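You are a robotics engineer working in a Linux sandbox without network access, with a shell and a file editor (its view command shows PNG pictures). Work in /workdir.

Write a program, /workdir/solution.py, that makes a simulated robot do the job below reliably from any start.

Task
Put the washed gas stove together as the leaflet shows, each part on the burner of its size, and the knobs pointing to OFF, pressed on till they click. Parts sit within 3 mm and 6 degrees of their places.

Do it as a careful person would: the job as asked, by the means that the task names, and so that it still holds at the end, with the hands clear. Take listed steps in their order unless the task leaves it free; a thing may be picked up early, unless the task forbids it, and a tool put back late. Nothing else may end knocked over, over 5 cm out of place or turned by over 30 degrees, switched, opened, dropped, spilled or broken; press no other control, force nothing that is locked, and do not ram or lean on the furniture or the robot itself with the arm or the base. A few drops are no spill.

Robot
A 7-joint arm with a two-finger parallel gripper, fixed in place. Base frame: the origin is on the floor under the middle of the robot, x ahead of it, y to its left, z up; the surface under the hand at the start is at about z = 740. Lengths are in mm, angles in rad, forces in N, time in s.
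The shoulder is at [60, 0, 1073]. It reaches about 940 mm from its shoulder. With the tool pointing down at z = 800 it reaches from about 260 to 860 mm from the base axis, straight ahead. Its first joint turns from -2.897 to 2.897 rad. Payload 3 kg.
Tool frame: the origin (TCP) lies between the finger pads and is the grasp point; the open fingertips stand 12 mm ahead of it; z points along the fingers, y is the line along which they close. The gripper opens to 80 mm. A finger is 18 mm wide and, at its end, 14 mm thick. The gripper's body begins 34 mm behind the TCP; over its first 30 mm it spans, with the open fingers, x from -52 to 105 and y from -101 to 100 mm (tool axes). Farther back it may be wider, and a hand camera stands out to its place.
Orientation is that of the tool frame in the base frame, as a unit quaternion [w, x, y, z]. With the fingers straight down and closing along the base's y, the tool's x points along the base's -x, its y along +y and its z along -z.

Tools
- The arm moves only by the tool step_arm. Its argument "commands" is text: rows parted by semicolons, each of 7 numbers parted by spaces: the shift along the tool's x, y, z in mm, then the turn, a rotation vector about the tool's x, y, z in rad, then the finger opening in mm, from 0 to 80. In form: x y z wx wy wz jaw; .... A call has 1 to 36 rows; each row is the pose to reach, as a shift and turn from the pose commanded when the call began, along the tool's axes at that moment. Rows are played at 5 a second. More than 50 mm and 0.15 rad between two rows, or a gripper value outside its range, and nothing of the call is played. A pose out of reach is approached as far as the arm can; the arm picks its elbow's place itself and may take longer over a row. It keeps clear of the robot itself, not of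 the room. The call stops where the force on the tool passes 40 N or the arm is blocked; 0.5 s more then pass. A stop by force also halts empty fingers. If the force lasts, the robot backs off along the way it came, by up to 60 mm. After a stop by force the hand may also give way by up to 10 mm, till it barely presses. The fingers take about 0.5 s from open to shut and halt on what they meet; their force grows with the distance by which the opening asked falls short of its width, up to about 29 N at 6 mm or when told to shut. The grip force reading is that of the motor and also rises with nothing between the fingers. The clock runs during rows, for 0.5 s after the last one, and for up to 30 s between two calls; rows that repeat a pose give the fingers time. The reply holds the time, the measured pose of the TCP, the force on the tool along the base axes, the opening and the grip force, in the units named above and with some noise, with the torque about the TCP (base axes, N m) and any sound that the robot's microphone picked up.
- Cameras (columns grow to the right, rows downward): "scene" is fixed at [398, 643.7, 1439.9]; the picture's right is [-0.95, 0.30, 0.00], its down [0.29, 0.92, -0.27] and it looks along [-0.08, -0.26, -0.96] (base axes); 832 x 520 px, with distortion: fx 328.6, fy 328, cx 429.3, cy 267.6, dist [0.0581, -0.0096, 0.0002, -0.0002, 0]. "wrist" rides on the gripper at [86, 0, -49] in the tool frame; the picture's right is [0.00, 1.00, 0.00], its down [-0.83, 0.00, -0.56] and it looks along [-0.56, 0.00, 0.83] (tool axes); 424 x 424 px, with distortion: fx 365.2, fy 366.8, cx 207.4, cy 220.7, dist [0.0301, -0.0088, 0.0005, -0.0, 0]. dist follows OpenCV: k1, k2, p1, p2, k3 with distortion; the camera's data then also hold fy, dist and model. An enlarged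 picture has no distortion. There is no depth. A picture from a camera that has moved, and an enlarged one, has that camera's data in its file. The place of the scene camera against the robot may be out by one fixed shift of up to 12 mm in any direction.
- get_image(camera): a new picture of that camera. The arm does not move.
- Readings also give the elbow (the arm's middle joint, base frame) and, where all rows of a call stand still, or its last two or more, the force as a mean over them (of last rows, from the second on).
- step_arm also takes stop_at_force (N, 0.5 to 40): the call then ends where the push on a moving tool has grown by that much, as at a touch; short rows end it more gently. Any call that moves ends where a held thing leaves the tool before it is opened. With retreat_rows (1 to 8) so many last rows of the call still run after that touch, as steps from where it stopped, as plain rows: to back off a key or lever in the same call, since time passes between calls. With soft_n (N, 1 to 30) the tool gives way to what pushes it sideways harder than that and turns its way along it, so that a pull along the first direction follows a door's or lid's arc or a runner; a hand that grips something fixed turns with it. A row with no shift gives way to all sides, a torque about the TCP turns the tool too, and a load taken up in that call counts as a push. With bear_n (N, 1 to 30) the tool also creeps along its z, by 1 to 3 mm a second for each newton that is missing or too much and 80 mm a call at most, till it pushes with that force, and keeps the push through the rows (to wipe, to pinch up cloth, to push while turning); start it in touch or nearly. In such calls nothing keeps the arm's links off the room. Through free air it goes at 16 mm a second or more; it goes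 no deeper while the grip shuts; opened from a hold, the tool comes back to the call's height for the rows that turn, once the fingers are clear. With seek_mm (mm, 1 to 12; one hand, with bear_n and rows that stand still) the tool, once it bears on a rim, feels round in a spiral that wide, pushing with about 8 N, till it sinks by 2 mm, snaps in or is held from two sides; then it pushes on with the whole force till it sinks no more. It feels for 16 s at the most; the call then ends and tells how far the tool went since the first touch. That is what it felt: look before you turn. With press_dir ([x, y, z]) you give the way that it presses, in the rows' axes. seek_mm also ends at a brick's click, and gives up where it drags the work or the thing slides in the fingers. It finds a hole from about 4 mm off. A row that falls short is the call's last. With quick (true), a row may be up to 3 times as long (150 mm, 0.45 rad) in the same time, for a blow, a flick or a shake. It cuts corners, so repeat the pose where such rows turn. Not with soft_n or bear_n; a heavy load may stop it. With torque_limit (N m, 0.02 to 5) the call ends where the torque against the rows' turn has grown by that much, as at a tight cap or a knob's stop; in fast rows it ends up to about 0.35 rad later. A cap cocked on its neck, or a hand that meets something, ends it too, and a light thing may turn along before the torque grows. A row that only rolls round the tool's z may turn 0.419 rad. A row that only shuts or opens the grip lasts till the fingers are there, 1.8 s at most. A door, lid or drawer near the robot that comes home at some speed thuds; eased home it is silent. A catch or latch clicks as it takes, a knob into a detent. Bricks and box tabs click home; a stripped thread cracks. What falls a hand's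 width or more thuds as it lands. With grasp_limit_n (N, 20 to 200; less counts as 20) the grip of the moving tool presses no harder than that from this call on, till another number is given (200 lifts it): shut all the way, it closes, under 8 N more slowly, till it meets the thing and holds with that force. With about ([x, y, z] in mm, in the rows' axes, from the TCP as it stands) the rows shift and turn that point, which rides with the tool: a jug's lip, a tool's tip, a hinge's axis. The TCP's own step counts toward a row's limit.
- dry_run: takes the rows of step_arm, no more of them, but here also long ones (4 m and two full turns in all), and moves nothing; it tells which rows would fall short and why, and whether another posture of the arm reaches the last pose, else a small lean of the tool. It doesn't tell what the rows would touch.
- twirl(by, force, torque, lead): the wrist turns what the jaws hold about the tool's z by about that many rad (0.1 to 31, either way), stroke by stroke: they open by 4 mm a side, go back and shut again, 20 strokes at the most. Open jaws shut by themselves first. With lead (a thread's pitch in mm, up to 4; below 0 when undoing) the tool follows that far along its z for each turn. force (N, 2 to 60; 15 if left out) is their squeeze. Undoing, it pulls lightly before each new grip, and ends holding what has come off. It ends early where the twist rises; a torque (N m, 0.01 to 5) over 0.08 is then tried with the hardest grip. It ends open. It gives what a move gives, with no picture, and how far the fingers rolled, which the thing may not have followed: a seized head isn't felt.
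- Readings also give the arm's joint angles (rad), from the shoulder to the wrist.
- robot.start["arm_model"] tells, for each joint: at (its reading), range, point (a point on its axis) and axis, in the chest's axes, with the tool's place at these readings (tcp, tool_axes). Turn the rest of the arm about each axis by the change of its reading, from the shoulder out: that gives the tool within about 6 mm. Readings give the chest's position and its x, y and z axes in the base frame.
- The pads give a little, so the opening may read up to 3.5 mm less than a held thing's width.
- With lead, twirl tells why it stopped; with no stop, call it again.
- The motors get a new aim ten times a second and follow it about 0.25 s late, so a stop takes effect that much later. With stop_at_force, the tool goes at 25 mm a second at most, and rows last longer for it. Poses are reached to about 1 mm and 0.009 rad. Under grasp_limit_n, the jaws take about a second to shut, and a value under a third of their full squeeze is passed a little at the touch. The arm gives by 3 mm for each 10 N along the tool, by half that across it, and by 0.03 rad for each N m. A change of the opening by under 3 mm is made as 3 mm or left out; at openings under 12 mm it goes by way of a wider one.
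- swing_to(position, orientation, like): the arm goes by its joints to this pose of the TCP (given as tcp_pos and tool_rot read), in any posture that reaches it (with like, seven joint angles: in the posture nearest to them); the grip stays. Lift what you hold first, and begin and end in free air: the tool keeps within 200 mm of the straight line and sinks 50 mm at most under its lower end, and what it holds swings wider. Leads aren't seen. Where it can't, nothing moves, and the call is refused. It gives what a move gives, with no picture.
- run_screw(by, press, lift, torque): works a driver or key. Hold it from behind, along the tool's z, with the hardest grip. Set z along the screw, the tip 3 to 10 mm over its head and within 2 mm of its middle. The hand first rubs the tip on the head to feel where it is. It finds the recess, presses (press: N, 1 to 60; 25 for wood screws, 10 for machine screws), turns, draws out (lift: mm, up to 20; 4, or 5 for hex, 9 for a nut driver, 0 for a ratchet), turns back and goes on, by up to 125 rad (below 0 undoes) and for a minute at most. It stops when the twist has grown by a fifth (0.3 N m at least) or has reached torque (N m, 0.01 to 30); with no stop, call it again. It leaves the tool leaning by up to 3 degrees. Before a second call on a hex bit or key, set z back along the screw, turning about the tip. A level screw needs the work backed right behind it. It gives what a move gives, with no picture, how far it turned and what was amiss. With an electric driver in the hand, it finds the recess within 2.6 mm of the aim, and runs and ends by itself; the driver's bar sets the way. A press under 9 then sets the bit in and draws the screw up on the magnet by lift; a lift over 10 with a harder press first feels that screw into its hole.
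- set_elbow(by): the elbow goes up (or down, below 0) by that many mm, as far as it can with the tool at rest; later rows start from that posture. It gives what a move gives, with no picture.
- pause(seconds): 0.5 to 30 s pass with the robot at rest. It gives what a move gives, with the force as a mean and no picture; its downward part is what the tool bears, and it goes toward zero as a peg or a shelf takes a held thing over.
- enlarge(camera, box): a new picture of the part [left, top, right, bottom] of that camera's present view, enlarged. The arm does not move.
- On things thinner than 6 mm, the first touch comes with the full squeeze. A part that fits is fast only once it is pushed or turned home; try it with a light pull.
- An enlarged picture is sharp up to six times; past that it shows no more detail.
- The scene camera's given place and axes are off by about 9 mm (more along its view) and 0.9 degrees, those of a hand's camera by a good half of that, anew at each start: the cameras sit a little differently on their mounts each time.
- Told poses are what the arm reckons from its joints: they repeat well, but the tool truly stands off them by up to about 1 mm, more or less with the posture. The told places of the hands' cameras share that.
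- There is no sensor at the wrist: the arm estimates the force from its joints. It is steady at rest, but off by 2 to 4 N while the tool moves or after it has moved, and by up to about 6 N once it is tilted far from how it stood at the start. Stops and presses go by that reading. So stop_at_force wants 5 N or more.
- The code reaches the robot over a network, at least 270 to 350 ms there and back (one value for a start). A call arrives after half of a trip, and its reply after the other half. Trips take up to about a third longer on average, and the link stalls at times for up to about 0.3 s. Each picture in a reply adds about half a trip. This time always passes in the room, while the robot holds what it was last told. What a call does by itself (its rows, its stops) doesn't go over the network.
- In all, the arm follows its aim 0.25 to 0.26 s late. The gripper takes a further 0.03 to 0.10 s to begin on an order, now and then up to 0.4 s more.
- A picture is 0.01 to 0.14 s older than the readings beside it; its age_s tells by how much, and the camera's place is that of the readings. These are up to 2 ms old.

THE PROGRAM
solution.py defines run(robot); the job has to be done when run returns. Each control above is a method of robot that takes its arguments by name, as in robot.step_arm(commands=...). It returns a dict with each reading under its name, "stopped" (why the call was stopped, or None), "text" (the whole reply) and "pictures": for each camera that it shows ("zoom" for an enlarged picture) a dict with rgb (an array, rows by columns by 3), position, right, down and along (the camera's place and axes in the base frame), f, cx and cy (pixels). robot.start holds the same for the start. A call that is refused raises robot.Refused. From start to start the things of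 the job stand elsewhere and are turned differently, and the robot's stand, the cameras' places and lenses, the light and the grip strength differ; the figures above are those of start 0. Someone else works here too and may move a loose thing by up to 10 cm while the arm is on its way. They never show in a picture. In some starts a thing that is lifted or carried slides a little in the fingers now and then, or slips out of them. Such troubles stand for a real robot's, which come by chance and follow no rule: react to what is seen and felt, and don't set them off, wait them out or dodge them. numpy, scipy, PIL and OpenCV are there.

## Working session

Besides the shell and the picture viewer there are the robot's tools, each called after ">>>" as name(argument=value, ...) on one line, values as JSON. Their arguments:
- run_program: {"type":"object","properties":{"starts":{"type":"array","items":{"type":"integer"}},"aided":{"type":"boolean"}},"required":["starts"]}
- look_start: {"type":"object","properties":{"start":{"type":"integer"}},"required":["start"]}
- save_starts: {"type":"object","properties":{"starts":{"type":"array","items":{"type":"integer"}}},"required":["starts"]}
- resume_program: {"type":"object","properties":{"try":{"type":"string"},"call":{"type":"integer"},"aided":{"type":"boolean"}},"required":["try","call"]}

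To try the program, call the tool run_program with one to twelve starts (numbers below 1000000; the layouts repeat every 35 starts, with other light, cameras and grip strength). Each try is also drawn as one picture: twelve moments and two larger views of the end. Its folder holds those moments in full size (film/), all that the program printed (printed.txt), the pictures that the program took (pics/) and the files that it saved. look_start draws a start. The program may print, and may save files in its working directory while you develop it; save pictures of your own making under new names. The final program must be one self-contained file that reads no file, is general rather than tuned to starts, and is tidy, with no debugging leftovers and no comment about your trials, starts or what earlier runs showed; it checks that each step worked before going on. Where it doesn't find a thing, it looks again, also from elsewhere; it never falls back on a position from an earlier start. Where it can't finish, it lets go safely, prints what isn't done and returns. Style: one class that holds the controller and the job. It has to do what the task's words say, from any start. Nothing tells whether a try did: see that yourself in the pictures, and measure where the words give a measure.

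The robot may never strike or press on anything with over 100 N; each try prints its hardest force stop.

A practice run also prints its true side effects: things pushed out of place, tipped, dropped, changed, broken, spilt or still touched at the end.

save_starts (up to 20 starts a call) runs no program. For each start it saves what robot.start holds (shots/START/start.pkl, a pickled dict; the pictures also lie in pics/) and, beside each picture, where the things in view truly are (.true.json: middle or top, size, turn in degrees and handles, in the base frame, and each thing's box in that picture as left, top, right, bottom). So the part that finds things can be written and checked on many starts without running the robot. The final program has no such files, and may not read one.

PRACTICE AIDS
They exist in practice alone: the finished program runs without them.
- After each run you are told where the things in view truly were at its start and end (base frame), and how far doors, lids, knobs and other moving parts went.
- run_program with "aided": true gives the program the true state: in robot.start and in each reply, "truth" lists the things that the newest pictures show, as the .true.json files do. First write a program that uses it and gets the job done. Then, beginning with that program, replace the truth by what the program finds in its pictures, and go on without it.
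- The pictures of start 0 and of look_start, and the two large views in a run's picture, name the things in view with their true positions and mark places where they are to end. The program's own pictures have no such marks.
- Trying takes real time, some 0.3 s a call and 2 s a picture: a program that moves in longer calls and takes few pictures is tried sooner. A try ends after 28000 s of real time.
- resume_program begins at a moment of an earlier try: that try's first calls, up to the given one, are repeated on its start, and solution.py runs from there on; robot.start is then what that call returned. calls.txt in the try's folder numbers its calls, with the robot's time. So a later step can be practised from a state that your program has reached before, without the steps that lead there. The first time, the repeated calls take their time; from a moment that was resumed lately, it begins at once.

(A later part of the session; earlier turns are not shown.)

View /workdir/tmp/a.png

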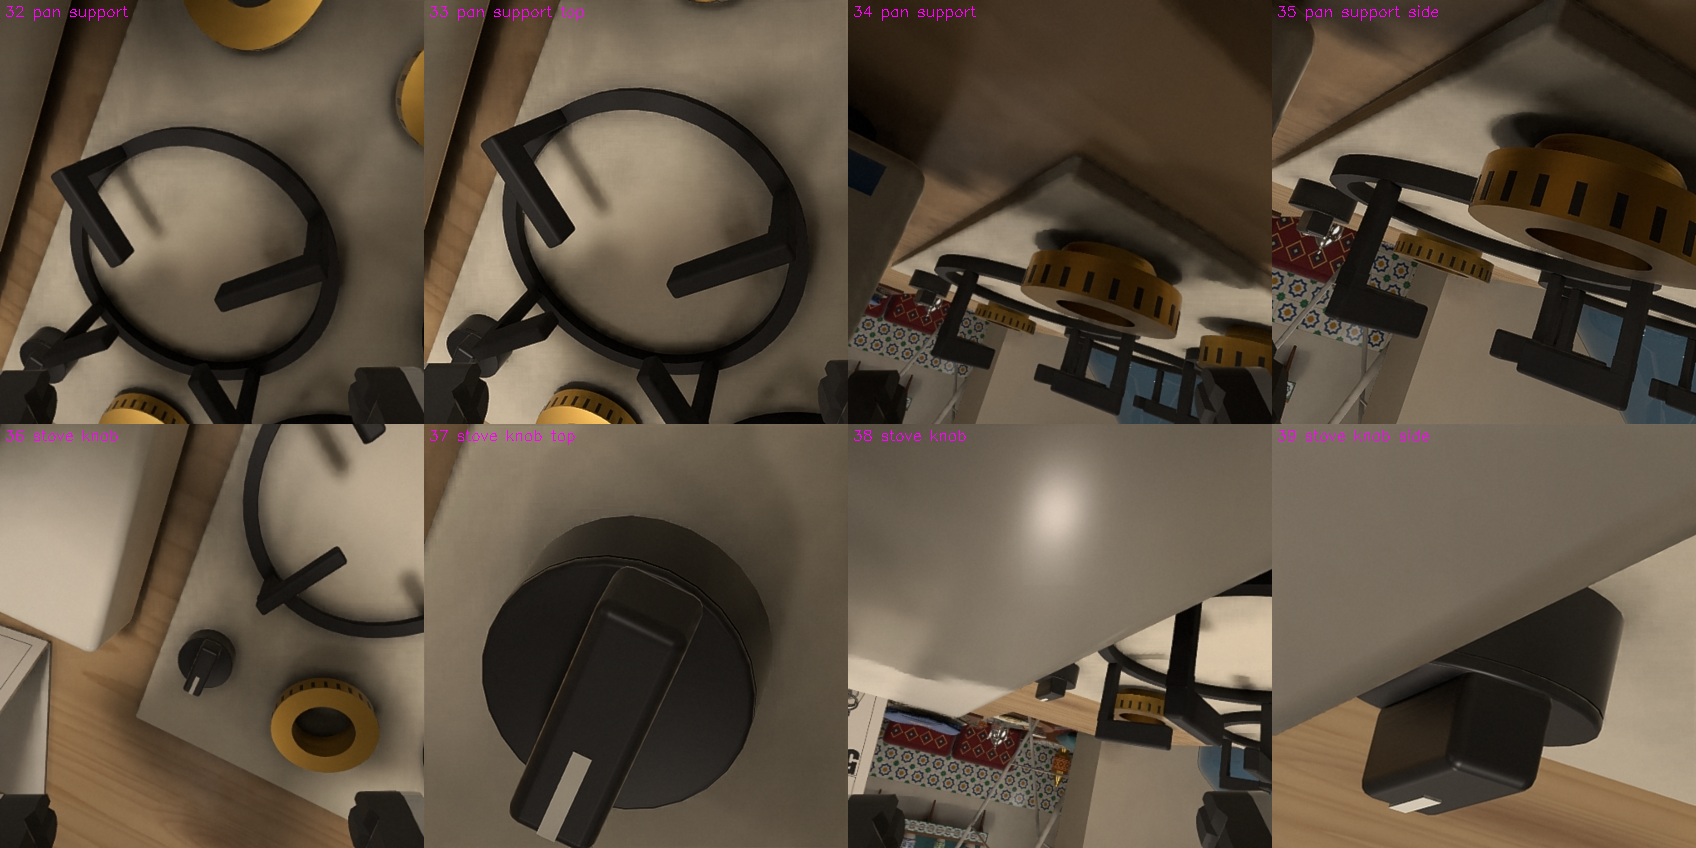

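View /workdir/tmp/m18.png

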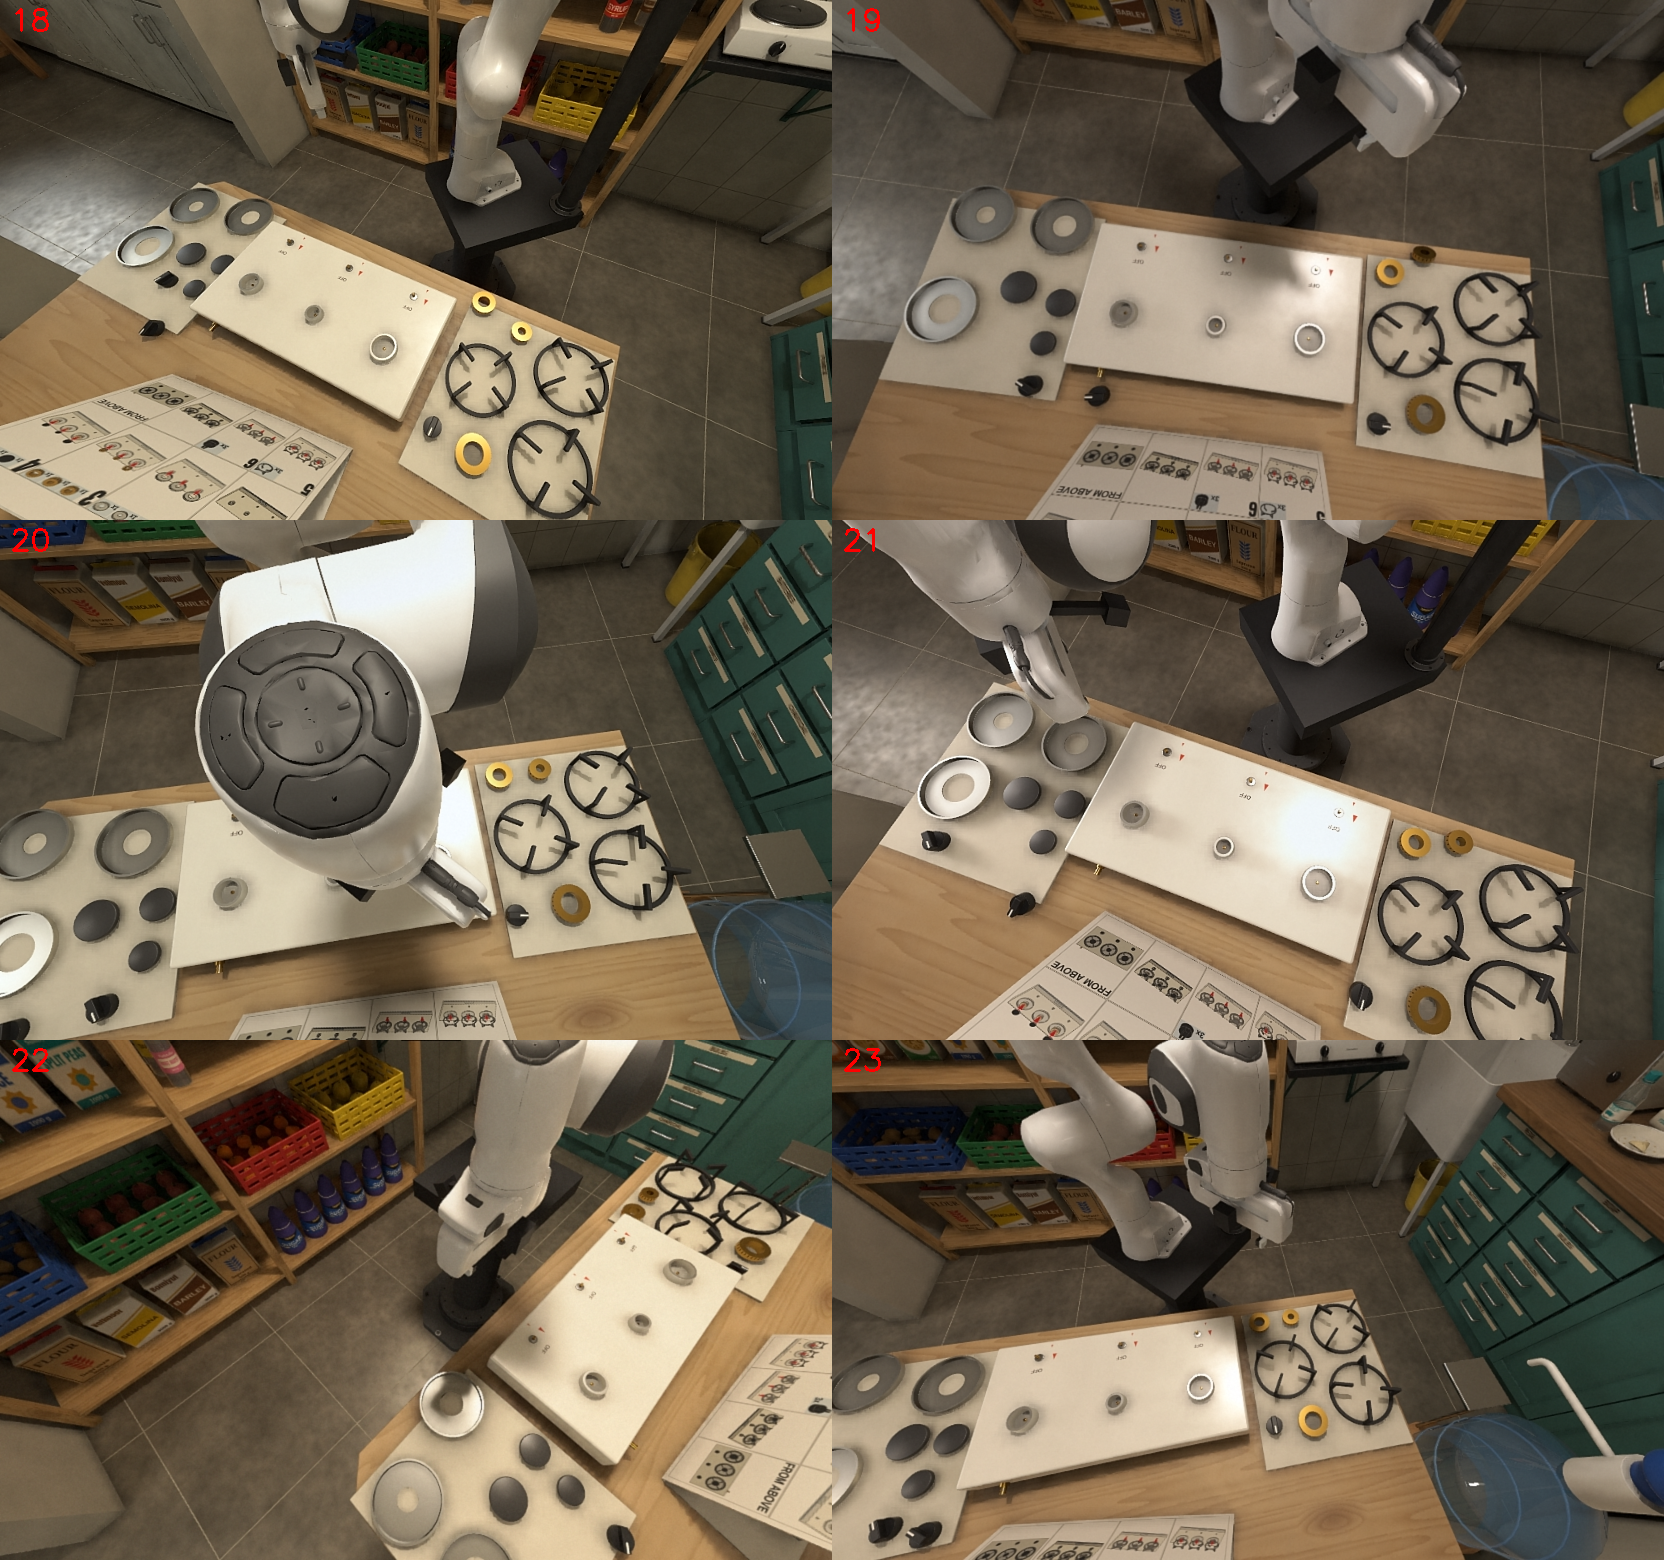

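```bash
cd /workdir; cat > tmp/w.py <<'E'
import pickle, numpy as np, cv2
from scipy.spatial.transform import Rotation as Rot
ims=[]
np.set_printoptions(suppress=True,precision=4,linewidth=200)
for s in range(35):
    d=pickle.load(open(f'shots/{s}/start.pkl','rb'))
    w=d['pictures']['wrist']; A=np.array(d['arm_model']['tool_axes']).T
    if s<8: print(s,A.T@(w['position']-d['tcp_pos']),A.T@w['along'],A.T@w['right'],w['cx'],w['cy'],w['dist'],w['fy'], np.array(d['arm_model']['tcp'])+d['chest position']-d['tcp_pos'])
    im=cv2.resize(w['rgb'],(240,240),interpolation=cv2.INTER_AREA); cv2.putText(im,str(s),(4,20),0,0.7,(255,0,255),2); ims.append(im)
cv2.imwrite('tmp/a.png',np.vstack([np.hstack(ims[i:i+7]) for i in range(0,35,7)])[...,::-1])
E
python3 tmp/w.py
```

```text
0 [ 85.905    0.0643 -49.6914] [-0.5627  0.0005  0.8267] [ 0.0003  1.     -0.0004] 207.4 220.7 [ 0.0301 -0.0088  0.0005 -0.      0.    ] 366.8 [ 0.   0.3 -0.1]
1 [ 85.6404  -0.1946 -49.703 ] [-0.5619 -0.0011  0.8271] [-0.0007  1.      0.0008] 207.4 220.7 [ 0.0301 -0.0088  0.0005 -0.      0.    ] 366.8 [-0.1 -0.1  0. ]
2 [ 85.6148   0.15   -49.4743] [-0.5636 -0.0001  0.8259] [-0.0003  1.     -0.0002] 207.4 220.7 [ 0.0301 -0.0088  0.0005 -0.      0.    ] 366.8 [ 0.3  0.  -0.2]
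3 [ 86.1703  -0.0429 -49.7517] [-0.5633 -0.0006  0.8262] [0.0001 1.     0.0008] 207.4 220.7 [ 0.0301 -0.0088  0.0005 -0.      0.    ] 366.8 [-0.1 -0.4  0. ]
4 [ 85.7153  -0.4116 -49.6745] [-0.5617 -0.0002  0.8273] [0.0005 1.     0.0006] 207.4 220.7 [ 0.0301 -0.0088  0.0005 -0.      0.    ] 366.8 [ 0.1 -0.2  0.2]
5 [ 85.5612  -0.3056 -49.5707] [-0.5623  0.0002  0.827 ] [0.0008 1.     0.0003] 207.4 220.7 [ 0.0301 -0.0088  0.0005 -0.      0.    ] 366.8 [ 0.2 -0.2 -0.1]
6 [ 85.2318   0.3769 -48.9188] [-0.5632  0.0002  0.8263] [-0.0022  1.     -0.0017] 207.4 220.7 [ 0.0301 -0.0088  0.0005 -0.      0.    ] 366.8 [-0.   0.  -0.2]
7 [ 85.8951  -0.0232 -48.7086] [-0.5624 -0.0006  0.8269] [-0.0001  1.      0.0008] 207.4 220.7 [ 0.0301 -0.0088  0.0005 -0.      0.    ] 366.8 [-0.3  0.1  0. ]
```

View /workdir/tmp/a.png

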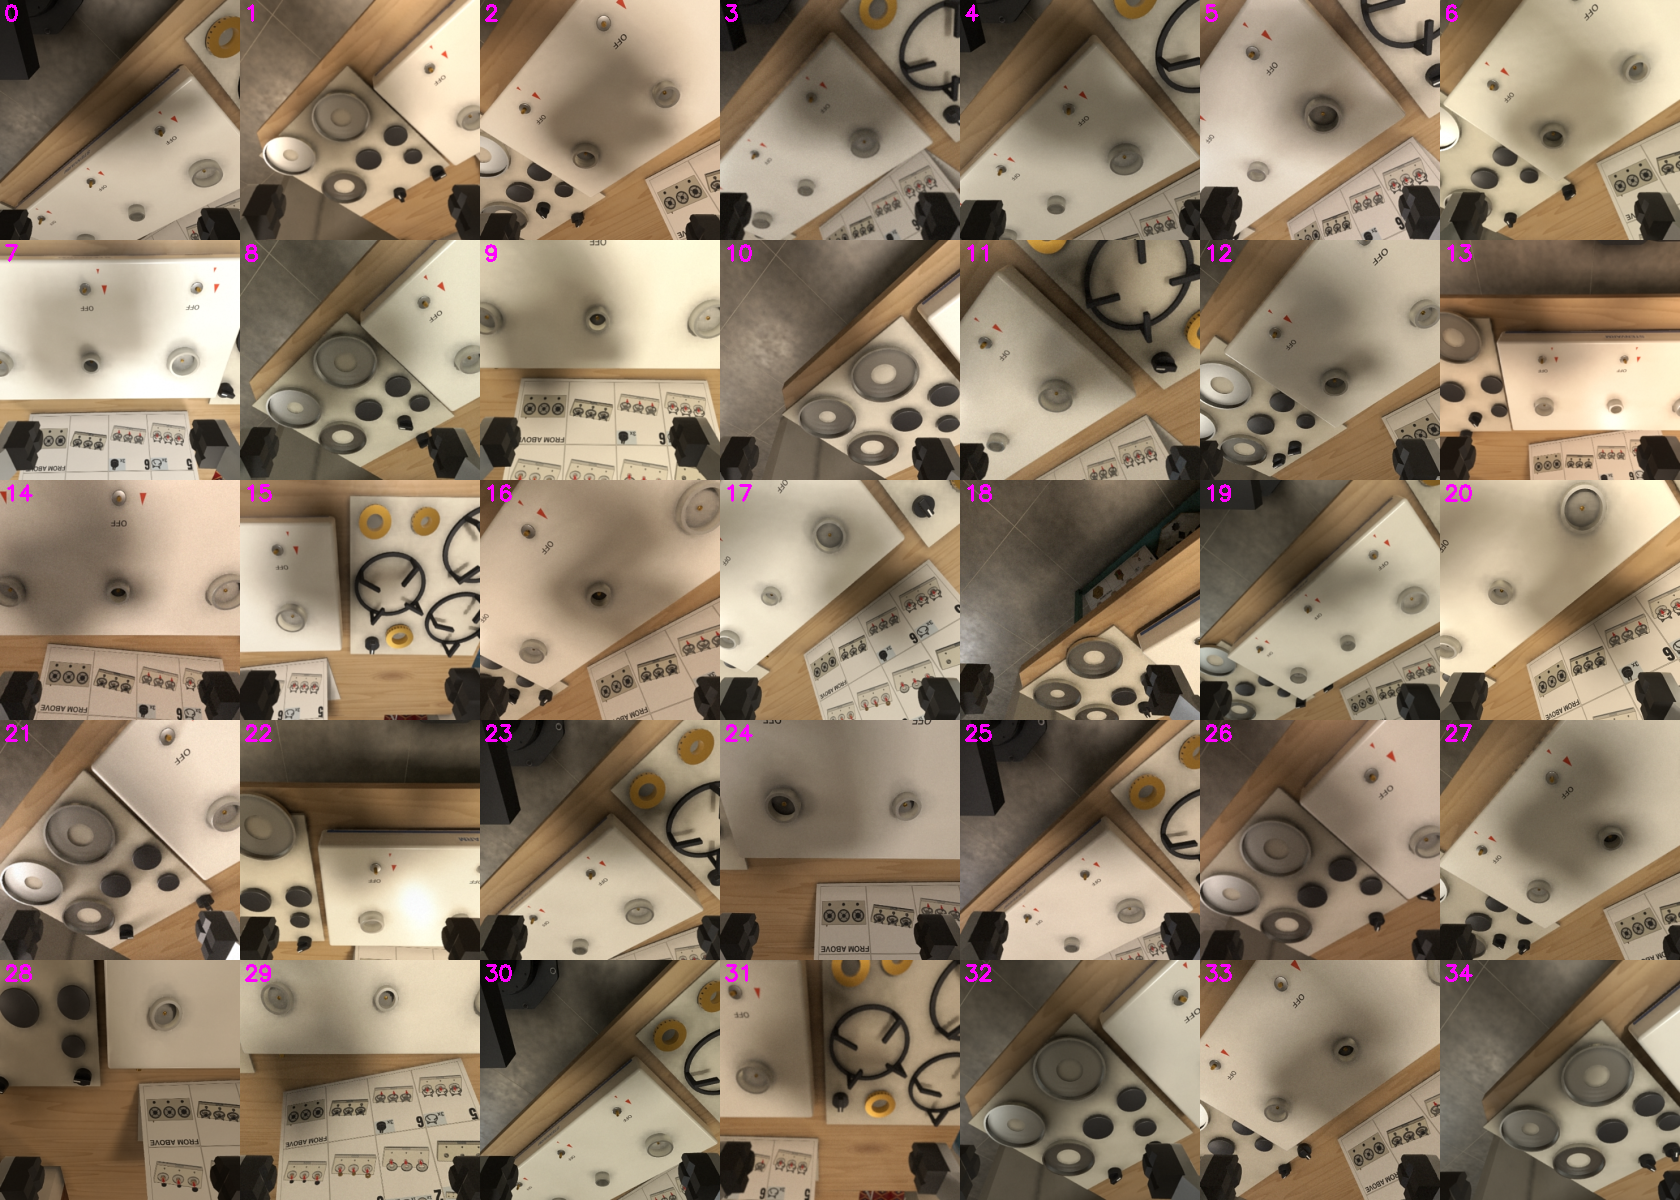

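```bash
cd /workdir; cat > tmp/xlib.py <<'E'
import numpy as np, pickle, json
from scipy.spatial.transform import Rotation as Rot
import cv2
D=np.radians
def q2R(q): return Rot.from_quat([q[1],q[2],q[3],q[0]]).as_matrix()
def rv(v): return Rot.from_rotvec(v).as_matrix()
def down(yaw,pitch=0,roll=0):
    return rv([0,0,yaw])@np.diag([-1.,1,-1])@rv([0,-pitch,0])@rv([roll,0,0])
CAMP=np.array([85.7,0,-49.4]); CAMA=np.array([-0.5626,0,0.8268]); CAMT=np.arcsin(0.5626)
class X:
    def __init__(s,r):
        s.r=r; s.jaw=r.start['width'] if r.start['width']>70 else 0; s.log=[]; s.note(r.start); s.verbose=False
        s.T={}
        for t in r.start.get('truth',[]): s.T.setdefault(t['name'],[]).append(t)
        if 'gas stove' in s.T:
            st=s.T['gas stove'][0]; s.a=D(st['yaw']); s.c=np.array(st['centre'][:2]+[0.]); s.yaw=s.a+np.pi/2
    def S(s,u,v,z): return s.c+rv([0,0,s.a])@[u,v,z]
    def note(s,o):
        s.o=o; s.p=np.array(o['tcp_pos']); s.R=q2R(o['tool_rot'])
    def go(s,p,R=None,step=45,hold=1,**kw):
        p=np.array(p,float); R=s.R if R is None else R
        d=s.R.T@(p-s.p); w=Rot.from_matrix(s.R.T@R).as_rotvec()
        n=int(max(np.linalg.norm(d)/step,np.linalg.norm(w)/0.14))+1
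        rows=[list(d*(i/n))+list(w*(i/n))+[s.jaw] for i in range(1,n+1)]
        rows+=[rows[-1]]*hold
        o=s.r.step_arm(commands='; '.join(' '.join('%.4f'%v for v in r) for r in rows),**kw)
        s.note(o)
        e=s.p-p; er=Rot.from_matrix(R.T@s.R).as_rotvec()
        if s.verbose or o['stopped'] or np.linalg.norm(e)>3: print('go',p.round(1),'err',e.round(1),er.round(3),o['stopped'],o['ft_force'],o['width'],[l for l in o['text'].split('\n')[7:] if not l.startswith(('joint','elbow','chest'))])
        return o
    def grip(s,w,**kw):
        s.jaw=w
        o=s.r.step_arm(commands='; '.join(['0 0 0 0 0 0 %.1f'%w]*2),**kw); s.note(o); return o
    def view(s,target,yaw,pitch,dist,roll=0):
        R=down(yaw,pitch-CAMT,roll)
        cam=np.array(target)-dist*R@CAMA
        return s.go(cam-R@CAMP,R)
    def pic(s,tag,cam='wrist'):
        o=s.r.get_image(camera=cam); s.log.append((tag,o['pictures'][cam],s.o['tcp_pos'],s.o['tool_rot'],o.get('truth'))); s.last=o['pictures'][cam]; s.cam=cam; return o
    def zoom(s,tag,P,size):
        c=s.last; d=np.array(P)-c['position']; z=d@c['along']; H,W=c['rgb'].shape[:2]
        u=c['cx']+c['f']*(d@c['right'])/z; v=c['cy']+c['f']*(d@c['down'])/z; h=c['f']*size/z/2
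        h=min(max(h,36),H/2-1); hw=h*W/H; u=np.clip(u,hw,W-hw); v=np.clip(v,h,H-h)
        o=s.r.enlarge(camera=s.cam,box=[int(u-hw),int(v-h),int(u-hw)+int(2*hw),int(v-h)+int(2*h)])
        s.log.append((tag,o['pictures']['zoom'],s.o['tcp_pos'],s.o['tool_rot'],o.get('truth'))); return o
    def save(s): pickle.dump(s.log,open('log.pkl','wb'))
E
cp tmp/xlib.py solution.py; cat >> solution.py <<'E'
def run(robot):
    x=X(robot); S=x.S; yaw=x.yaw
    x.go(x.p+[0,0,20])
    for (u,v,dy,pt,ds,ro) in [(0,-60,0,5,400,0),(0,-60,0,34,400,0),(-85,-90,0,34,280,0),(-85,-90,-50,34,280,0),(-85,-90,-90,34,280,0),(-85,-90,0,10,280,0),(-85,-90,60,34,280,0),(-85,-90,90,34,280,0),
         (85,-90,90,34,280,0),(85,-90,45,34,280,0),(85,-90,0,34,280,0),(85,-90,0,10,280,0),(85,-90,-60,34,280,0),(85,-90,-90,34,280,0),(85,-90,0,20,280,25),(85,-90,0,20,280,-25)]:
        x.view(S(u,v,804),yaw+D(dy),D(pt),ds,D(ro)); x.pic('cal')
    for u in (165,0,-165):
        for dy,pt in ((0,34),(0,10),(60,34),(-60,34)):
            x.view(S(u,-90,804),yaw+D(dy),D(pt),190); x.pic('near'); x.zoom('stem',S(u,-90,804),80)
        for dy,pt in ((0,34),(0,5),(60,34)):
            x.view(S(u,30,820),yaw+D(dy),D(pt),180); x.pic('near'); x.zoom('socket',S(u,30,820),80)
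    x.verbose=True
    R=down(yaw)
    for u in (-165,0,165):
        P=S(u,30,880)
        for k in range(4): x.go(P,R)
        x.go(P-[0,0,20],R,step=5); x.go(P-[0,0,20],R)
    x.jaw=0
    for u in (-80,80):
        x.go(S(u,-30,830),R); x.go(S(u,-30,830),R); x.go(S(u,-30,800),R,step=2,stop_at_force=6); 
        o=robot.pause(seconds=0.5); print(o['tcp_pos'],o['ft_force'])
        x.go(S(u,-30,860),R)
    x.jaw=80; x.verbose=False
    sc=robot.start['pictures']['scene']['position']
    P=np.array([430,-100,1080.]); d=sc-P; d/=np.linalg.norm(d)
    az=np.arctan2(d[1],d[0]); el=np.arcsin(d[2])
    x.go(S(0,-60,1050),R)
    x.go(P,down(az+np.pi/2,0,-el*0.8)); x.pic('hand','scene'); x.zoom('hand',P+[0,0,40],260)
    x.go(P,down(az+np.pi/2,0,0))
    x.go(P,down(az+np.pi,-el*0.8,0)); x.pic('hand','scene'); x.zoom('hand',P+[0,0,40],260)
    x.save()
E
```

```text
(no output)
```

>>> run_program(starts=[9], aided=true)

```text
start 9: the program ran to its end; ended at 179 s after 132 calls; force stops 2, the hardest at 129 N; side effects: none; picture: runs/007_start9/film.png
truly, at the start (base frame, mm): gas stove middle [488.0, 78.0, 782.0], turned -90.0 degrees; large drip dish middle [530.0, -457.0, 754.0], turned -90.0 degrees; large burner crown middle [597.0, 475.0, 758.0], turned -92.0 degrees; large burner cap middle [488.0, -340.0, 755.0], turned 77.0 degrees; pan support middle [387.0, 613.0, 775.0], turned -92.0 degrees; small drip dish middle [375.0, -457.0, 754.0], turned -90.0 degrees; small burner crown middle [318.0, 478.0, 758.0], turned -108.0 degrees; small burner cap middle [570.0, -250.0, 755.0], turned -90.0 degrees; pan support middle [465.0, 444.0, 775.0], turned -77.0 degrees; medium drip dish middle [370.0, -295.0, 754.0], turned -90.0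 degrees; medium burner crown middle [325.0, 409.0, 758.0], turned -93.0 degrees; medium burner cap middle [490.0, -240.0, 755.0], turned -90.0 degrees; pan support middle [556.0, 606.0, 775.0], turned -62.0 degrees; stove knob middle [588.0, 390.0, 761.0], turned -92.0 degrees; stove knob middle [666.0, -220.0, 761.0], turned 164.0 degrees; stove knob middle [659.0, -405.0, 761.0], turned 168.0 degrees
truly, at the end (base frame, mm): gas stove middle [488.0, 78.0, 782.0], turned -90.0 degrees; large drip dish middle [530.0, -457.0, 754.0], turned -90.0 degrees; large burner crown middle [597.0, 475.0, 758.0], turned -92.0 degrees; large burner cap middle [488.0, -340.0, 755.0], turned 77.0 degrees; pan support middle [387.0, 613.0, 775.0], turned -92.0 degrees; small drip dish middle [375.0, -457.0, 754.0], turned -90.0 degrees; small burner crown middle [318.0, 478.0, 758.0], turned -108.0 degrees; small burner cap middle [570.0, -250.0, 755.0], turned -90.0 degrees; pan support middle [465.0, 444.0, 775.0], turned -77.0 degrees; medium drip dish middle [370.0, -295.0, 754.0], turned -90.0 degrees; medium burner crown middle [325.0, 409.0, 758.0], turned -93.0 degrees; medium burner cap middle [490.0, -240.0, 755.0], turned -90.0 degrees; pan support middle [556.0, 606.0, 775.0], turned -62.0 degrees; stove knob middle [588.0, 390.0, 761.0], turned -92.0 degrees; stove knob middle [666.0, -220.0, 761.0], turned 164.0 degrees; stove knob middle [659.0, -405.0, 761.0], turned 168.0 degrees
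ne [0.0, 0.8, -0.2] 80.0 []
go [518.  78. 880.] err [-0.2 -0.4 -0.3] [0.004 0.004 0.008] None [0.1, 0.6, -0.1] 80.0 []
go [518.  78. 860.] err [-0.3  0.5 -0.2] [ 0.    -0.004 -0.002] None [-0.9, 1.3, 0.4] 80.0 []
go [518.  78. 860.] err [-0.2  0.2 -0.4] [-0.004  0.006 -0.002] None [-0.7, 0.4, 0.1] 80.0 []
go [518. -87. 880.] err [-0.2 -0.6  0.8] [0.002 0.    0.004] None [0.0, -0.5, -0.4] 80.0 []
go [518. -87. 880.] err [ 0.7  0.1 -0.3] [ 0.002  0.    -0.004] None [0.2, 0.3, -0.3] 80.0 []
go [518. -87. 880.] err [0.  0.5 0. ] [ 0.002  0.002 -0.004] None [0.4, 0.9, -0.4] 80.0 []
go [518. -87. 880.] err [-0.3 -0.3 -0.1] [-0.008 -0.004  0.006] None [-0.8, -0.9, -0.1] 80.0 []
go [518. -87. 860.] err [ 0.1 -0.2  0.4] [ 0.002  0.002 -0.004] None [0.3, -0.3, 0.7] 80.0 []
go [518. -87. 860.] err [ 0.1 -0.2  0.4] [0.002 0.002 0.006] None [0.0, 0.0, 0.5] 80.0 []
go [458. 158. 830.] err [-0.9  0.1 -0.5] [ 0.    -0.004  0.002] None [0.6, -0.3, 0.2] 0.0 []
go [458. 158. 830.] err [0.  0.5 0.5] [ 0.    -0.004 -0.006] None [0.7, 0.1, 0.2] 0.0 []
go [458. 158. 800.] err [ 0.1 -0.6 18.4] [ 0.    -0.002 -0.004] stopped in row 8: the force on the tool passed its limit at 40 N (the readings are from after the stop); the commanded pose is now the measured one [-0.8, 0.4, 0.3] 0.0 ['stops so far: 1, the hardest at 40 N', 'stopped in row 8: the force on the tool passed its limit at 40 N (the readings are from after the stop); the commanded pose is now the measured one']
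[458.1, 157.6, 818.5] [-0.9, 0.5, 0.3]
go [458. 158. 860.] err [-0.2  0.3 -0.1] [ 0.    -0.004 -0.006] None [0.0, 0.0, -0.4] 0.0 ['stops so far: 1, the hardest at 40 N']
go [458.  -2. 830.] err [-0.5 -0.1  0. ] [0.    0.006 0.004] None [0.2, 1.2, -0.9] 0.0 ['stops so far: 1, the hardest at 40 N']
go [458.  -2. 830.] err [ 0.   0.2 -0.1] [-0.002 -0.004  0.004] None [0.3, 0.5, 0.6] 0.0 ['stops so far: 1, the hardest at 40 N']
go [458.  -2. 800.] err [-0.6  0.3 18.4] [-0.002 -0.002 -0.006] stopped in row 8: the force on the tool passed its limit at 129 N (the readings are from after the stop); the commanded pose is now the measured one [-1.9, -0.9, 3.3] 0.0 ['stops so far: 2, the hardest at 129 N', 'stopped in row 8: the force on the tool passed its limit at 129 N (the readings are from after the stop); the commanded pose is now the measured one']
[457.5, -2.0, 818.4] [-0.7, -0.7, 1.6]
go [458.  -2. 860.] err [ 0.5 -0.1  0.3] [ 0.    -0.002  0.006] None [0.2, -0.3, -0.2] 0.0 ['stops so far: 2, the hardest at 129 N']
```

```bash
cd /workdir; head -12 runs/007_start9/printed.txt | cut -c1-200; python3 - <<'E'
import pickle,cv2,numpy as np
L=pickle.load(open('runs/007_start9/log.pkl','rb'))
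print(len(L),[(i,l[0]) for i,l in enumerate(L)][-6:])
cv2.imwrite('tmp/a.png',np.hstack([L[-3][1]['rgb'],L[-1][1]['rgb']])[...,::-1])
for k in (-3,-1): print({a:b for a,b in L[k][1].items() if a!='rgb'},L[k][2:4])
E
```

```text
go [518. 243. 880.] err [ 0.4 -0.1 -0.3] [0.    0.    0.004] None [0.6, -0.2, -0.2] 80.0 []
go [518. 243. 880.] err [-0.4 -0.5  0.7] [0.    0.    0.004] None [0.7, -0.4, -0.2] 80.0 []
go [518. 243. 880.] err [ 0.7 -0.3 -0.1] [ 0.     0.    -0.006] None [-0.5, -0.6, 0.4] 80.0 []
go [518. 243. 880.] err [-0.8  0.3 -0.4] [0.    0.    0.004] None [0.4, 0.6, -0.5] 80.0 []
go [518. 243. 860.] err [ 0.2  0.  -0.2] [ 0.     0.    -0.006] None [0.1, 0.0, 0.5] 80.0 []
go [518. 243. 860.] err [0.  0.  0.3] [0.    0.    0.004] None [-0.1, -0.1, 0.6] 80.0 []
go [518.  78. 880.] err [-0.3  0.1  0.4] [-0.002 -0.006 -0.002] None [0.1, -0.5, -0.7] 80.0 []
go [518.  78. 880.] err [-0.2  0.3  0.3] [ 0.004  0.004 -0.002] None [0.2, -0.7, -0.8] 80.0 []
go [518.  78. 880.] err [ 0.9 -0.1  0. ] [-0.002 -0.006 -0.002] None [0.0, 0.8, -0.2] 80.0 []
go [518.  78. 880.] err [-0.2 -0.4 -0.3] [0.004 0.004 0.008] None [0.1, 0.6, -0.1] 80.0 []
go [518.  78. 860.] err [-0.3  0.5 -0.2] [ 0.    -0.004 -0.002] None [-0.9, 1.3, 0.4] 80.0 []
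go [518.  78. 860.] err [-0.2  0.2 -0.4] [-0.004  0.006 -0.002] None [-0.7, 0.4, 0.1] 80.0 []
62 [(56, 'near'), (57, 'socket'), (58, 'hand'), (59, 'hand'), (60, 'hand'), (61, 'hand')]
{'position': array([ 235.2, -493.9, 1285.2]), 'right': array([ 0.3757, -0.9267,  0.    ]), 'down': array([-0.6961, -0.2822, -0.6602]), 'along': array([ 0.6118,  0.248 , -0.7511]), 'f': 701.1, 'cx': 978.0, 'cy': 534.2, 'age_s': 0.029} ([429.4, -99.9, 1080.5], [0.04, 0.221, 0.96, 0.169])
{'position': array([ 235.2, -493.9, 1285.2]), 'right': array([ 0.3757, -0.9267,  0.    ]), 'down': array([-0.6961, -0.2822, -0.6602]), 'along': array([ 0.6118,  0.248 , -0.7511]), 'f': 701.1, 'cx': 978.0, 'cy': 534.2, 'age_s': 0.038} ([429.4, -99.5, 1080.0], [-0.146, -0.521, 0.836, -0.09])
```

View /workdir/tmp/a.png

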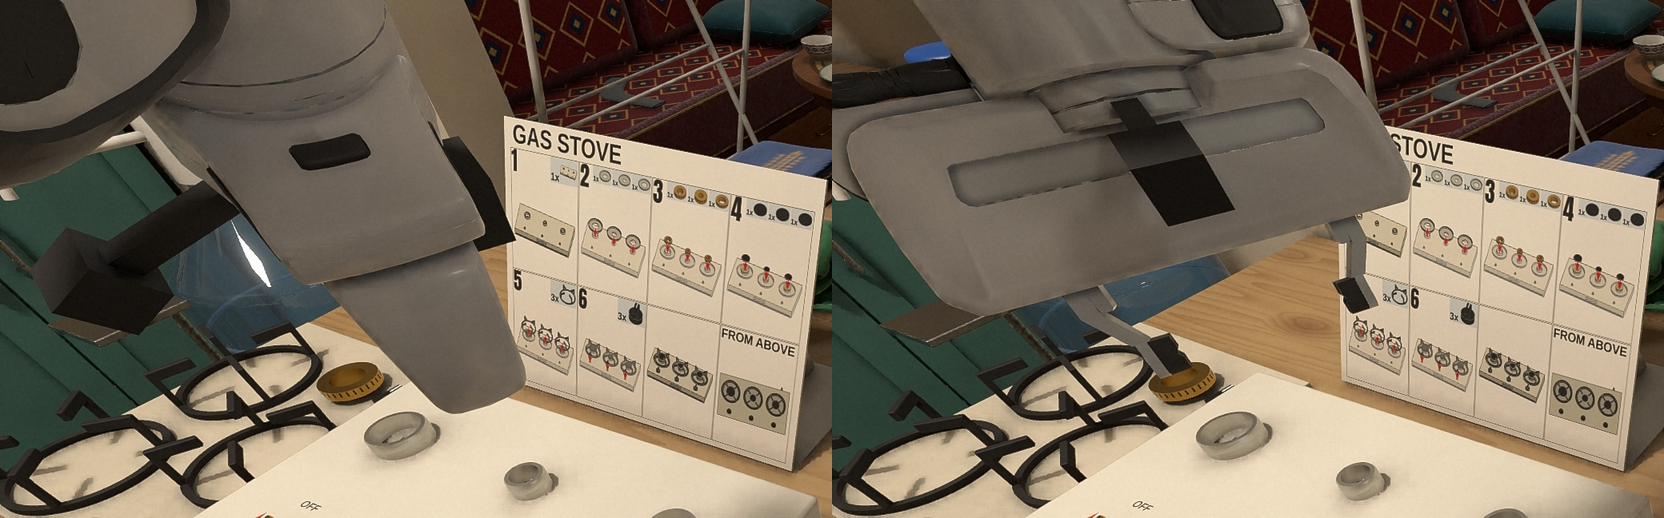

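```bash
cd /workdir; cat > tmp/cal.py <<'E'
import pickle,cv2,numpy as np,sys
from scipy.spatial.transform import Rotation as Rot
from scipy.optimize import least_squares
np.set_printoptions(suppress=True,precision=3,linewidth=200)
def rv(v): return Rot.from_rotvec(v).as_matrix()
def reds(rgb):
    f=rgb.astype(np.float32)+4
    red=np.log(f[...,0]/f[...,1]); blue=np.log(f[...,1]/f[...,2])
    bg=cv2.medianBlur(rgb,31).astype(np.float32)+4
    r=red-np.log(bg[...,0]/bg[...,1])
    n,lab,st,ce=cv2.connectedComponentsWithStats((r>0.22).astype(np.uint8))
    out=[]
    for i in range(1,n):
        x,y,w,h,a=st[i]
        if a<6 or x<4 or y<4 or x+w>420 or y+h>420: continue
        sl=np.s_[y-4:y+h+4,x-4:x+w+4]
        m=(lab[sl]==i).astype(np.uint8); core=cv2.dilate(m,np.ones((5,5)))>0
        g=f[sl][...,1]; ring=~core
        yy,xx=np.mgrid[sl]
        A=np.c_[np.ones(ring.sum()),xx[ring]-x,yy[ring]-y]; co=np.linalg.lstsq(A,g[ring],rcond=None)[0]
        b=co[0]+co[1]*(xx-x)+co[2]*(yy-y)
        if np.std((g-b)[ring])>0.06*b.mean(): continue
        wgt=np.clip(1-g/b,0,None)*core
        out.append((np.sum(wgt*xx)/wgt.sum(),np.sum(wgt*yy)/wgt.sum(),wgt.sum(),r[sl][m>0].max(),(blue[sl][m>0]).mean()))
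    return np.array(out).reshape(-1,5)
def cam(c,x):
    R=np.array([c['right'],c['down'],c['along']]).T; R=Rot.from_matrix(R).as_matrix()
    return c['position']+R@x[:3],R@rv(x[3:6])
def proj(c,x,P):
    p,R=cam(c,x); q=(P-p)@R; xy=q[:,:2]/q[:,2:]
    if 'dist' in c:
        k1,k2,p1,p2,k3=c['dist']; r2=(xy**2).sum(1); a,b=xy.T
        s=1+k1*r2+k2*r2**2
        xy=np.c_[a*s+2*p1*a*b+p2*(r2+2*a*a),b*s+p1*(r2+2*b*b)+2*p2*a*b]
    return xy*[c['f'],c.get('fy',c['f'])]+[c['cx'],c['cy']]
if __name__=='__main__':
    L=pickle.load(open('runs/007_start9/log.pkl','rb'))
    def marks(s,g):
        P=np.array([[u*g[0]+a,b,0] for u in (-1,0,1) for a,b in ((-28,-90),(g[1],g[2]))])
        return P@rv([0,0,s[3]]).T+s[:3]
    s0=np.array([488,78,806,-np.pi/2]); g0=np.array([165,-20,-114.])
    obs=[]
    for k,l in enumerate(L):
        if l[0] not in('cal','near'): continue
        r=reds(l[1]['rgb']); uv=proj(l[1],np.zeros(6),marks(s0,g0))
        r=r[(r[:,3]>0.45)&(r[:,4]<r[:,3]*0.7)]
        for j,p in enumerate(uv):
            if len(r)==0: continue
            d=np.linalg.norm(r[:,:2]-p,axis=1)
            if d.min()<16: obs.append((k,j,r[d.argmin(),:2],r[d.argmin(),2:]))
    print(len(obs)); print(np.array([o[3] for o in obs])[:12])
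    for off in (0,0.5,-0.5):
        def res(x): 
            M=marks(x[6:10],x[10:13]); return np.concatenate([proj(L[k][1],x,M[j:j+1])[0]-uv-off for k,j,uv,_ in obs])
        f=least_squares(res,np.r_[np.zeros(6),s0,g0],loss='soft_l1',f_scale=1); print(off,f.x,np.sqrt(np.mean(f.fun**2)))
    r=f.fun.reshape(-1,2)
    for k in sorted(set(o[0] for o in obs)):
        rr=np.array([r[i] for i,o in enumerate(obs) if o[0]==k]); print(k,L[k][0],len(rr),rr.mean(0),rr.std(0))
E
python3 tmp/cal.py
```

```text
30
[[26.94   0.849  0.263]
 [24.889  0.756  0.224]
 [29.475  0.945  0.333]
 [28.207  0.958  0.303]
 [28.127  0.928  0.326]
 [30.675  0.998  0.423]
 [48.276  1.006  0.342]
 [54.554  0.958  0.291]
 [61.272  0.969  0.339]
 [27.63   1.011  0.306]
 [69.374  0.976  0.368]
 [23.291  0.963  0.291]]
0 [  2.141   4.963  -9.906  -0.008  -0.003   0.001 473.263  80.581 807.108  -1.576 170.033 -27.602 -90.269] 0.17214824504331552
0.5 [  2.064   4.952  -9.953  -0.006  -0.004   0.001 473.236  80.555 807.123  -1.576 170.031 -27.605 -90.244] 0.1706416728808679
-0.5 [  2.218   4.973  -9.861  -0.009  -0.002   0.001 473.29   80.608 807.093  -1.576 170.034 -27.599 -90.295] 0.1751469904356149
0 cal 3 [0.103 0.295] [0.09  0.115]
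1 cal 3 [-0.009  0.073] [0.06  0.103]
2 cal 1 [0.07  0.008] [0. 0.]
5 cal 2 [ 0.032 -0.173] [0.012 0.064]
6 cal 2 [-0.136 -0.059] [0.024 0.08 ]
7 cal 2 [ 0.157 -0.142] [0.157 0.142]
8 cal 2 [-0.087 -0.019] [0.039 0.163]
9 cal 2 [-0.126 -0.076] [0.031 0.   ]
10 cal 2 [-0.452  0.097] [0.035 0.04 ]
11 cal 2 [ 0.068 -0.092] [0.051 0.055]
14 cal 2 [ 0.144 -0.291] [0.055 0.036]
15 cal 2 [ 0.08  -0.013] [0.087 0.139]
16 near 1 [ 0.015 -0.154] [0. 0.]
18 near 1 [-0.061  0.057] [0. 0.]
20 near 1 [0.071 0.384] [0. 0.]
30 near 1 [0.1   0.143] [0. 0.]
34 near 1 [0.128 0.075] [0. 0.]
```

```bash
cd /workdir; python3 - <<'E'
s=open('tmp/cal.py').read()
s=s.replace("s0=np.array([488,78,806,-np.pi/2]); g0=np.array([165,-20,-114.])","s0=np.array([473.26,80.58,807.1,-1.576]); g0=np.array([170,-20,-114.]); c0=np.array([2.141,4.963,-9.906,-0.008,-0.003,0.001])").replace("proj(l[1],np.zeros(6),","proj(l[1],c0,").replace("d.min()<16","d.min()<8").replace("; print(np.array([o[3] for o in obs])[:12])","")
open('tmp/cal.py','w').write(s)
E
python3 tmp/cal.py
```

```text
92
0 [   2.036    4.965  -10.231   -0.008   -0.003    0.     473.112   80.145  807.178   -1.576  169.995  -19.519 -114.802] 0.2507743555753848
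0.5 [   1.991    4.957  -10.21    -0.007   -0.004    0.     473.123   80.148  807.176   -1.576  169.996  -19.518 -114.808] 0.24702675821888678
-0.5 [   2.081    4.973  -10.253   -0.009   -0.002    0.     473.1     80.143  807.179   -1.576  169.994  -19.52  -114.796] 0.25723342838880175
0 cal 5 [0.139 0.18 ] [0.066 0.17 ]
1 cal 6 [-0.    -0.038] [0.117 0.092]
2 cal 4 [0.049 0.004] [0.186 0.04 ]
3 cal 4 [-0.102  0.054] [0.073 0.107]
4 cal 5 [-0.314  0.256] [0.384 0.264]
5 cal 4 [ 0.042 -0.174] [0.118 0.142]
6 cal 4 [-0.166 -0.214] [0.07  0.133]
7 cal 3 [ 0.346 -0.377] [0.073 0.187]
8 cal 3 [-0.106 -0.185] [0.068 0.23 ]
9 cal 4 [-0.149 -0.201] [0.113 0.057]
10 cal 4 [-0.416  0.131] [0.224 0.032]
11 cal 4 [ 0.131 -0.059] [0.18  0.127]
12 cal 4 [0.176 0.048] [0.111 0.267]
13 cal 4 [0.209 0.168] [0.197 0.245]
14 cal 4 [ 0.127 -0.334] [0.1   0.034]
15 cal 4 [0.234 0.018] [0.046 0.238]
16 near 2 [ 0.101 -0.003] [0.035 0.013]
18 near 2 [0.077 0.237] [0.006 0.081]
20 near 2 [0.037 0.305] [0.011 0.017]
22 near 2 [0.037 0.009] [0.041 0.046]
30 near 2 [0.114 0.24 ] [0.015 0.025]
32 near 2 [-0.08  -0.277] [0.007 0.114]
34 near 2 [ 0.073 -0.092] [0.01  0.002]
36 near 3 [-0.426  0.092] [0.081 0.21 ]
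44 near 2 [0.314 0.409] [0.011 0.073]
46 near 2 [0.19  0.594] [0.005 0.088]
48 near 2 [-0.388 -0.034] [0.057 0.006]
50 near 3 [ 0.021 -0.287] [0.129 0.39 ]
```

```bash
cd /workdir; cat > tmp/geo.py <<'E'
import sys; sys.path.insert(0,'tmp')
from cal import *
from scipy.ndimage import map_coordinates, gaussian_filter
def circ(c,r,n=120,a0=0,a1=2*np.pi):
    a=np.linspace(a0,a1,n,endpoint=False); return np.c_[c[0]+r*np.cos(a),c[1]+r*np.sin(a),np.full(n,c[2])]
def snap(rgb,uv,nrm,rng):
    g=gaussian_filter(np.log(rgb.astype(np.float32)+10),(1,1,0))
    t=np.arange(-rng,rng+.01,.25); pts=uv[:,None]+t[None,:,None]*nrm[:,None]
    pr=np.stack([map_coordinates(g[...,k],[pts[...,1]-.5,pts[...,0]-.5],order=1,mode='nearest') for k in range(3)],-1)
    d=np.linalg.norm(pr[:,4:]-pr[:,:-4],axis=2); tt=t[2:-2]
    i=d.argmax(1); ok=(i>0)&(i<len(tt)-1)&(d.max(1)>0.015)&(uv>3).all(1)&(uv<421).all(1)
    return uv+tt[i][:,None]*nrm,ok
def fitcirc(views,x,W,c,r,rngs=(6,3,2),fixz=False):
    p=np.r_[c,r].astype(float)
    for rng in rngs:
        ob=[]
        for v in views:
            uv=proj(v,x,W(circ(p,p[3]))); t=np.roll(uv,-1,0)-np.roll(uv,1,0); n=np.c_[t[:,1],-t[:,0]]; n/=np.linalg.norm(n,axis=1)[:,None]
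            q,ok=snap(v['rgb'],uv,n,rng); ob.append((q,n,ok))
        def res(p): return np.concatenate([((proj(v,x,W(circ(p,p[3])))-q)*n).sum(1)[ok] for v,(q,n,ok) in zip(views,ob)]+[[1e3*(p[2]-c[2])*fixz]])
        f=least_squares(res,p,loss='cauchy',f_scale=0.7); p=f.x
    return p,np.median(abs(f.fun)),len(f.fun)
def draw(v,x,Ps,sc=1):
    im=cv2.resize(v['rgb'],None,fx=sc,fy=sc,interpolation=cv2.INTER_CUBIC)
    for P in Ps:
        for u in proj(v,x,P): cv2.circle(im,(int(u[0]*sc-.5),int(u[1]*sc-.5)),0,(0,255,0),-1)
    return im
if __name__=='__main__':
    L=pickle.load(open('runs/007_start9/log.pkl','rb'))
    x=np.array([1.991,4.957,-10.21,-0.00667,-0.0042,0.0005]); s=np.array([473.123,80.148,807.176,-1.576])
    # refit for full precision
    exec(open('tmp/cal.py').read().split("if __name__=='__main__':")[1].replace('\n    ','\n').replace('(0,0.5,-0.5)','(0.5,)').split('r=f.fun')[0]); x=f.x[:6]; s=f.x[6:10]
    W=lambda P:P@rv([0,0,s[3]]).T+s[:3]
    st=[l[1] for l in L if l[0]=='stem']; so=[l[1] for l in L if l[0]=='socket']
    ims=[]
    for i,(u,ro,ri) in enumerate(((170,21,17),(0,16,12),(-170,26,22))):
        V=st[4*i:4*i+4]; p,e,n=fitcirc(V,x,W,[u,-90,2],9,(10,5,2)); print('collar',p,e,n)
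        ims.append(draw(V[0],x,[W(circ(p,p[3])),W(circ([u,-90,14],2.3))]))
        V=so[3*i:3*i+3]; p,e,n=fitcirc(V,x,W,[u,45,18],ri,(14,8,4,2)); print('inner',p,e,n)
        ims+= [draw(v,x,[W(circ(p,p[3])),W(circ(p,ro))]) for v in V]
    cv2.imwrite('tmp/a.png',np.vstack([np.hstack(ims[i:i+4]) for i in (0,4,8)])[...,::-1])
E
python3 tmp/geo.py
```

```text
92
0.5 [   1.991    4.957  -10.21    -0.007   -0.004    0.     473.123   80.148  807.176   -1.576  169.996  -19.518 -114.808] 0.24702675821888678
collar [171.626 -88.75    1.996   8.575] 0.4876976617326449 314
inner [170.897  43.004  17.267  16.144] 0.5280578911400462 146
collar [  1.444 -88.837   0.307   9.016] 0.5526702999660896 373
inner [-0.066 44.622 17.293 13.222] 0.5746721845273732 126
collar [-168.657  -89.081    2.373    8.55 ] 0.4385994781203113 322
inner [-170.561   44.687   16.247   23.572] 0.6125502841239066 117
```

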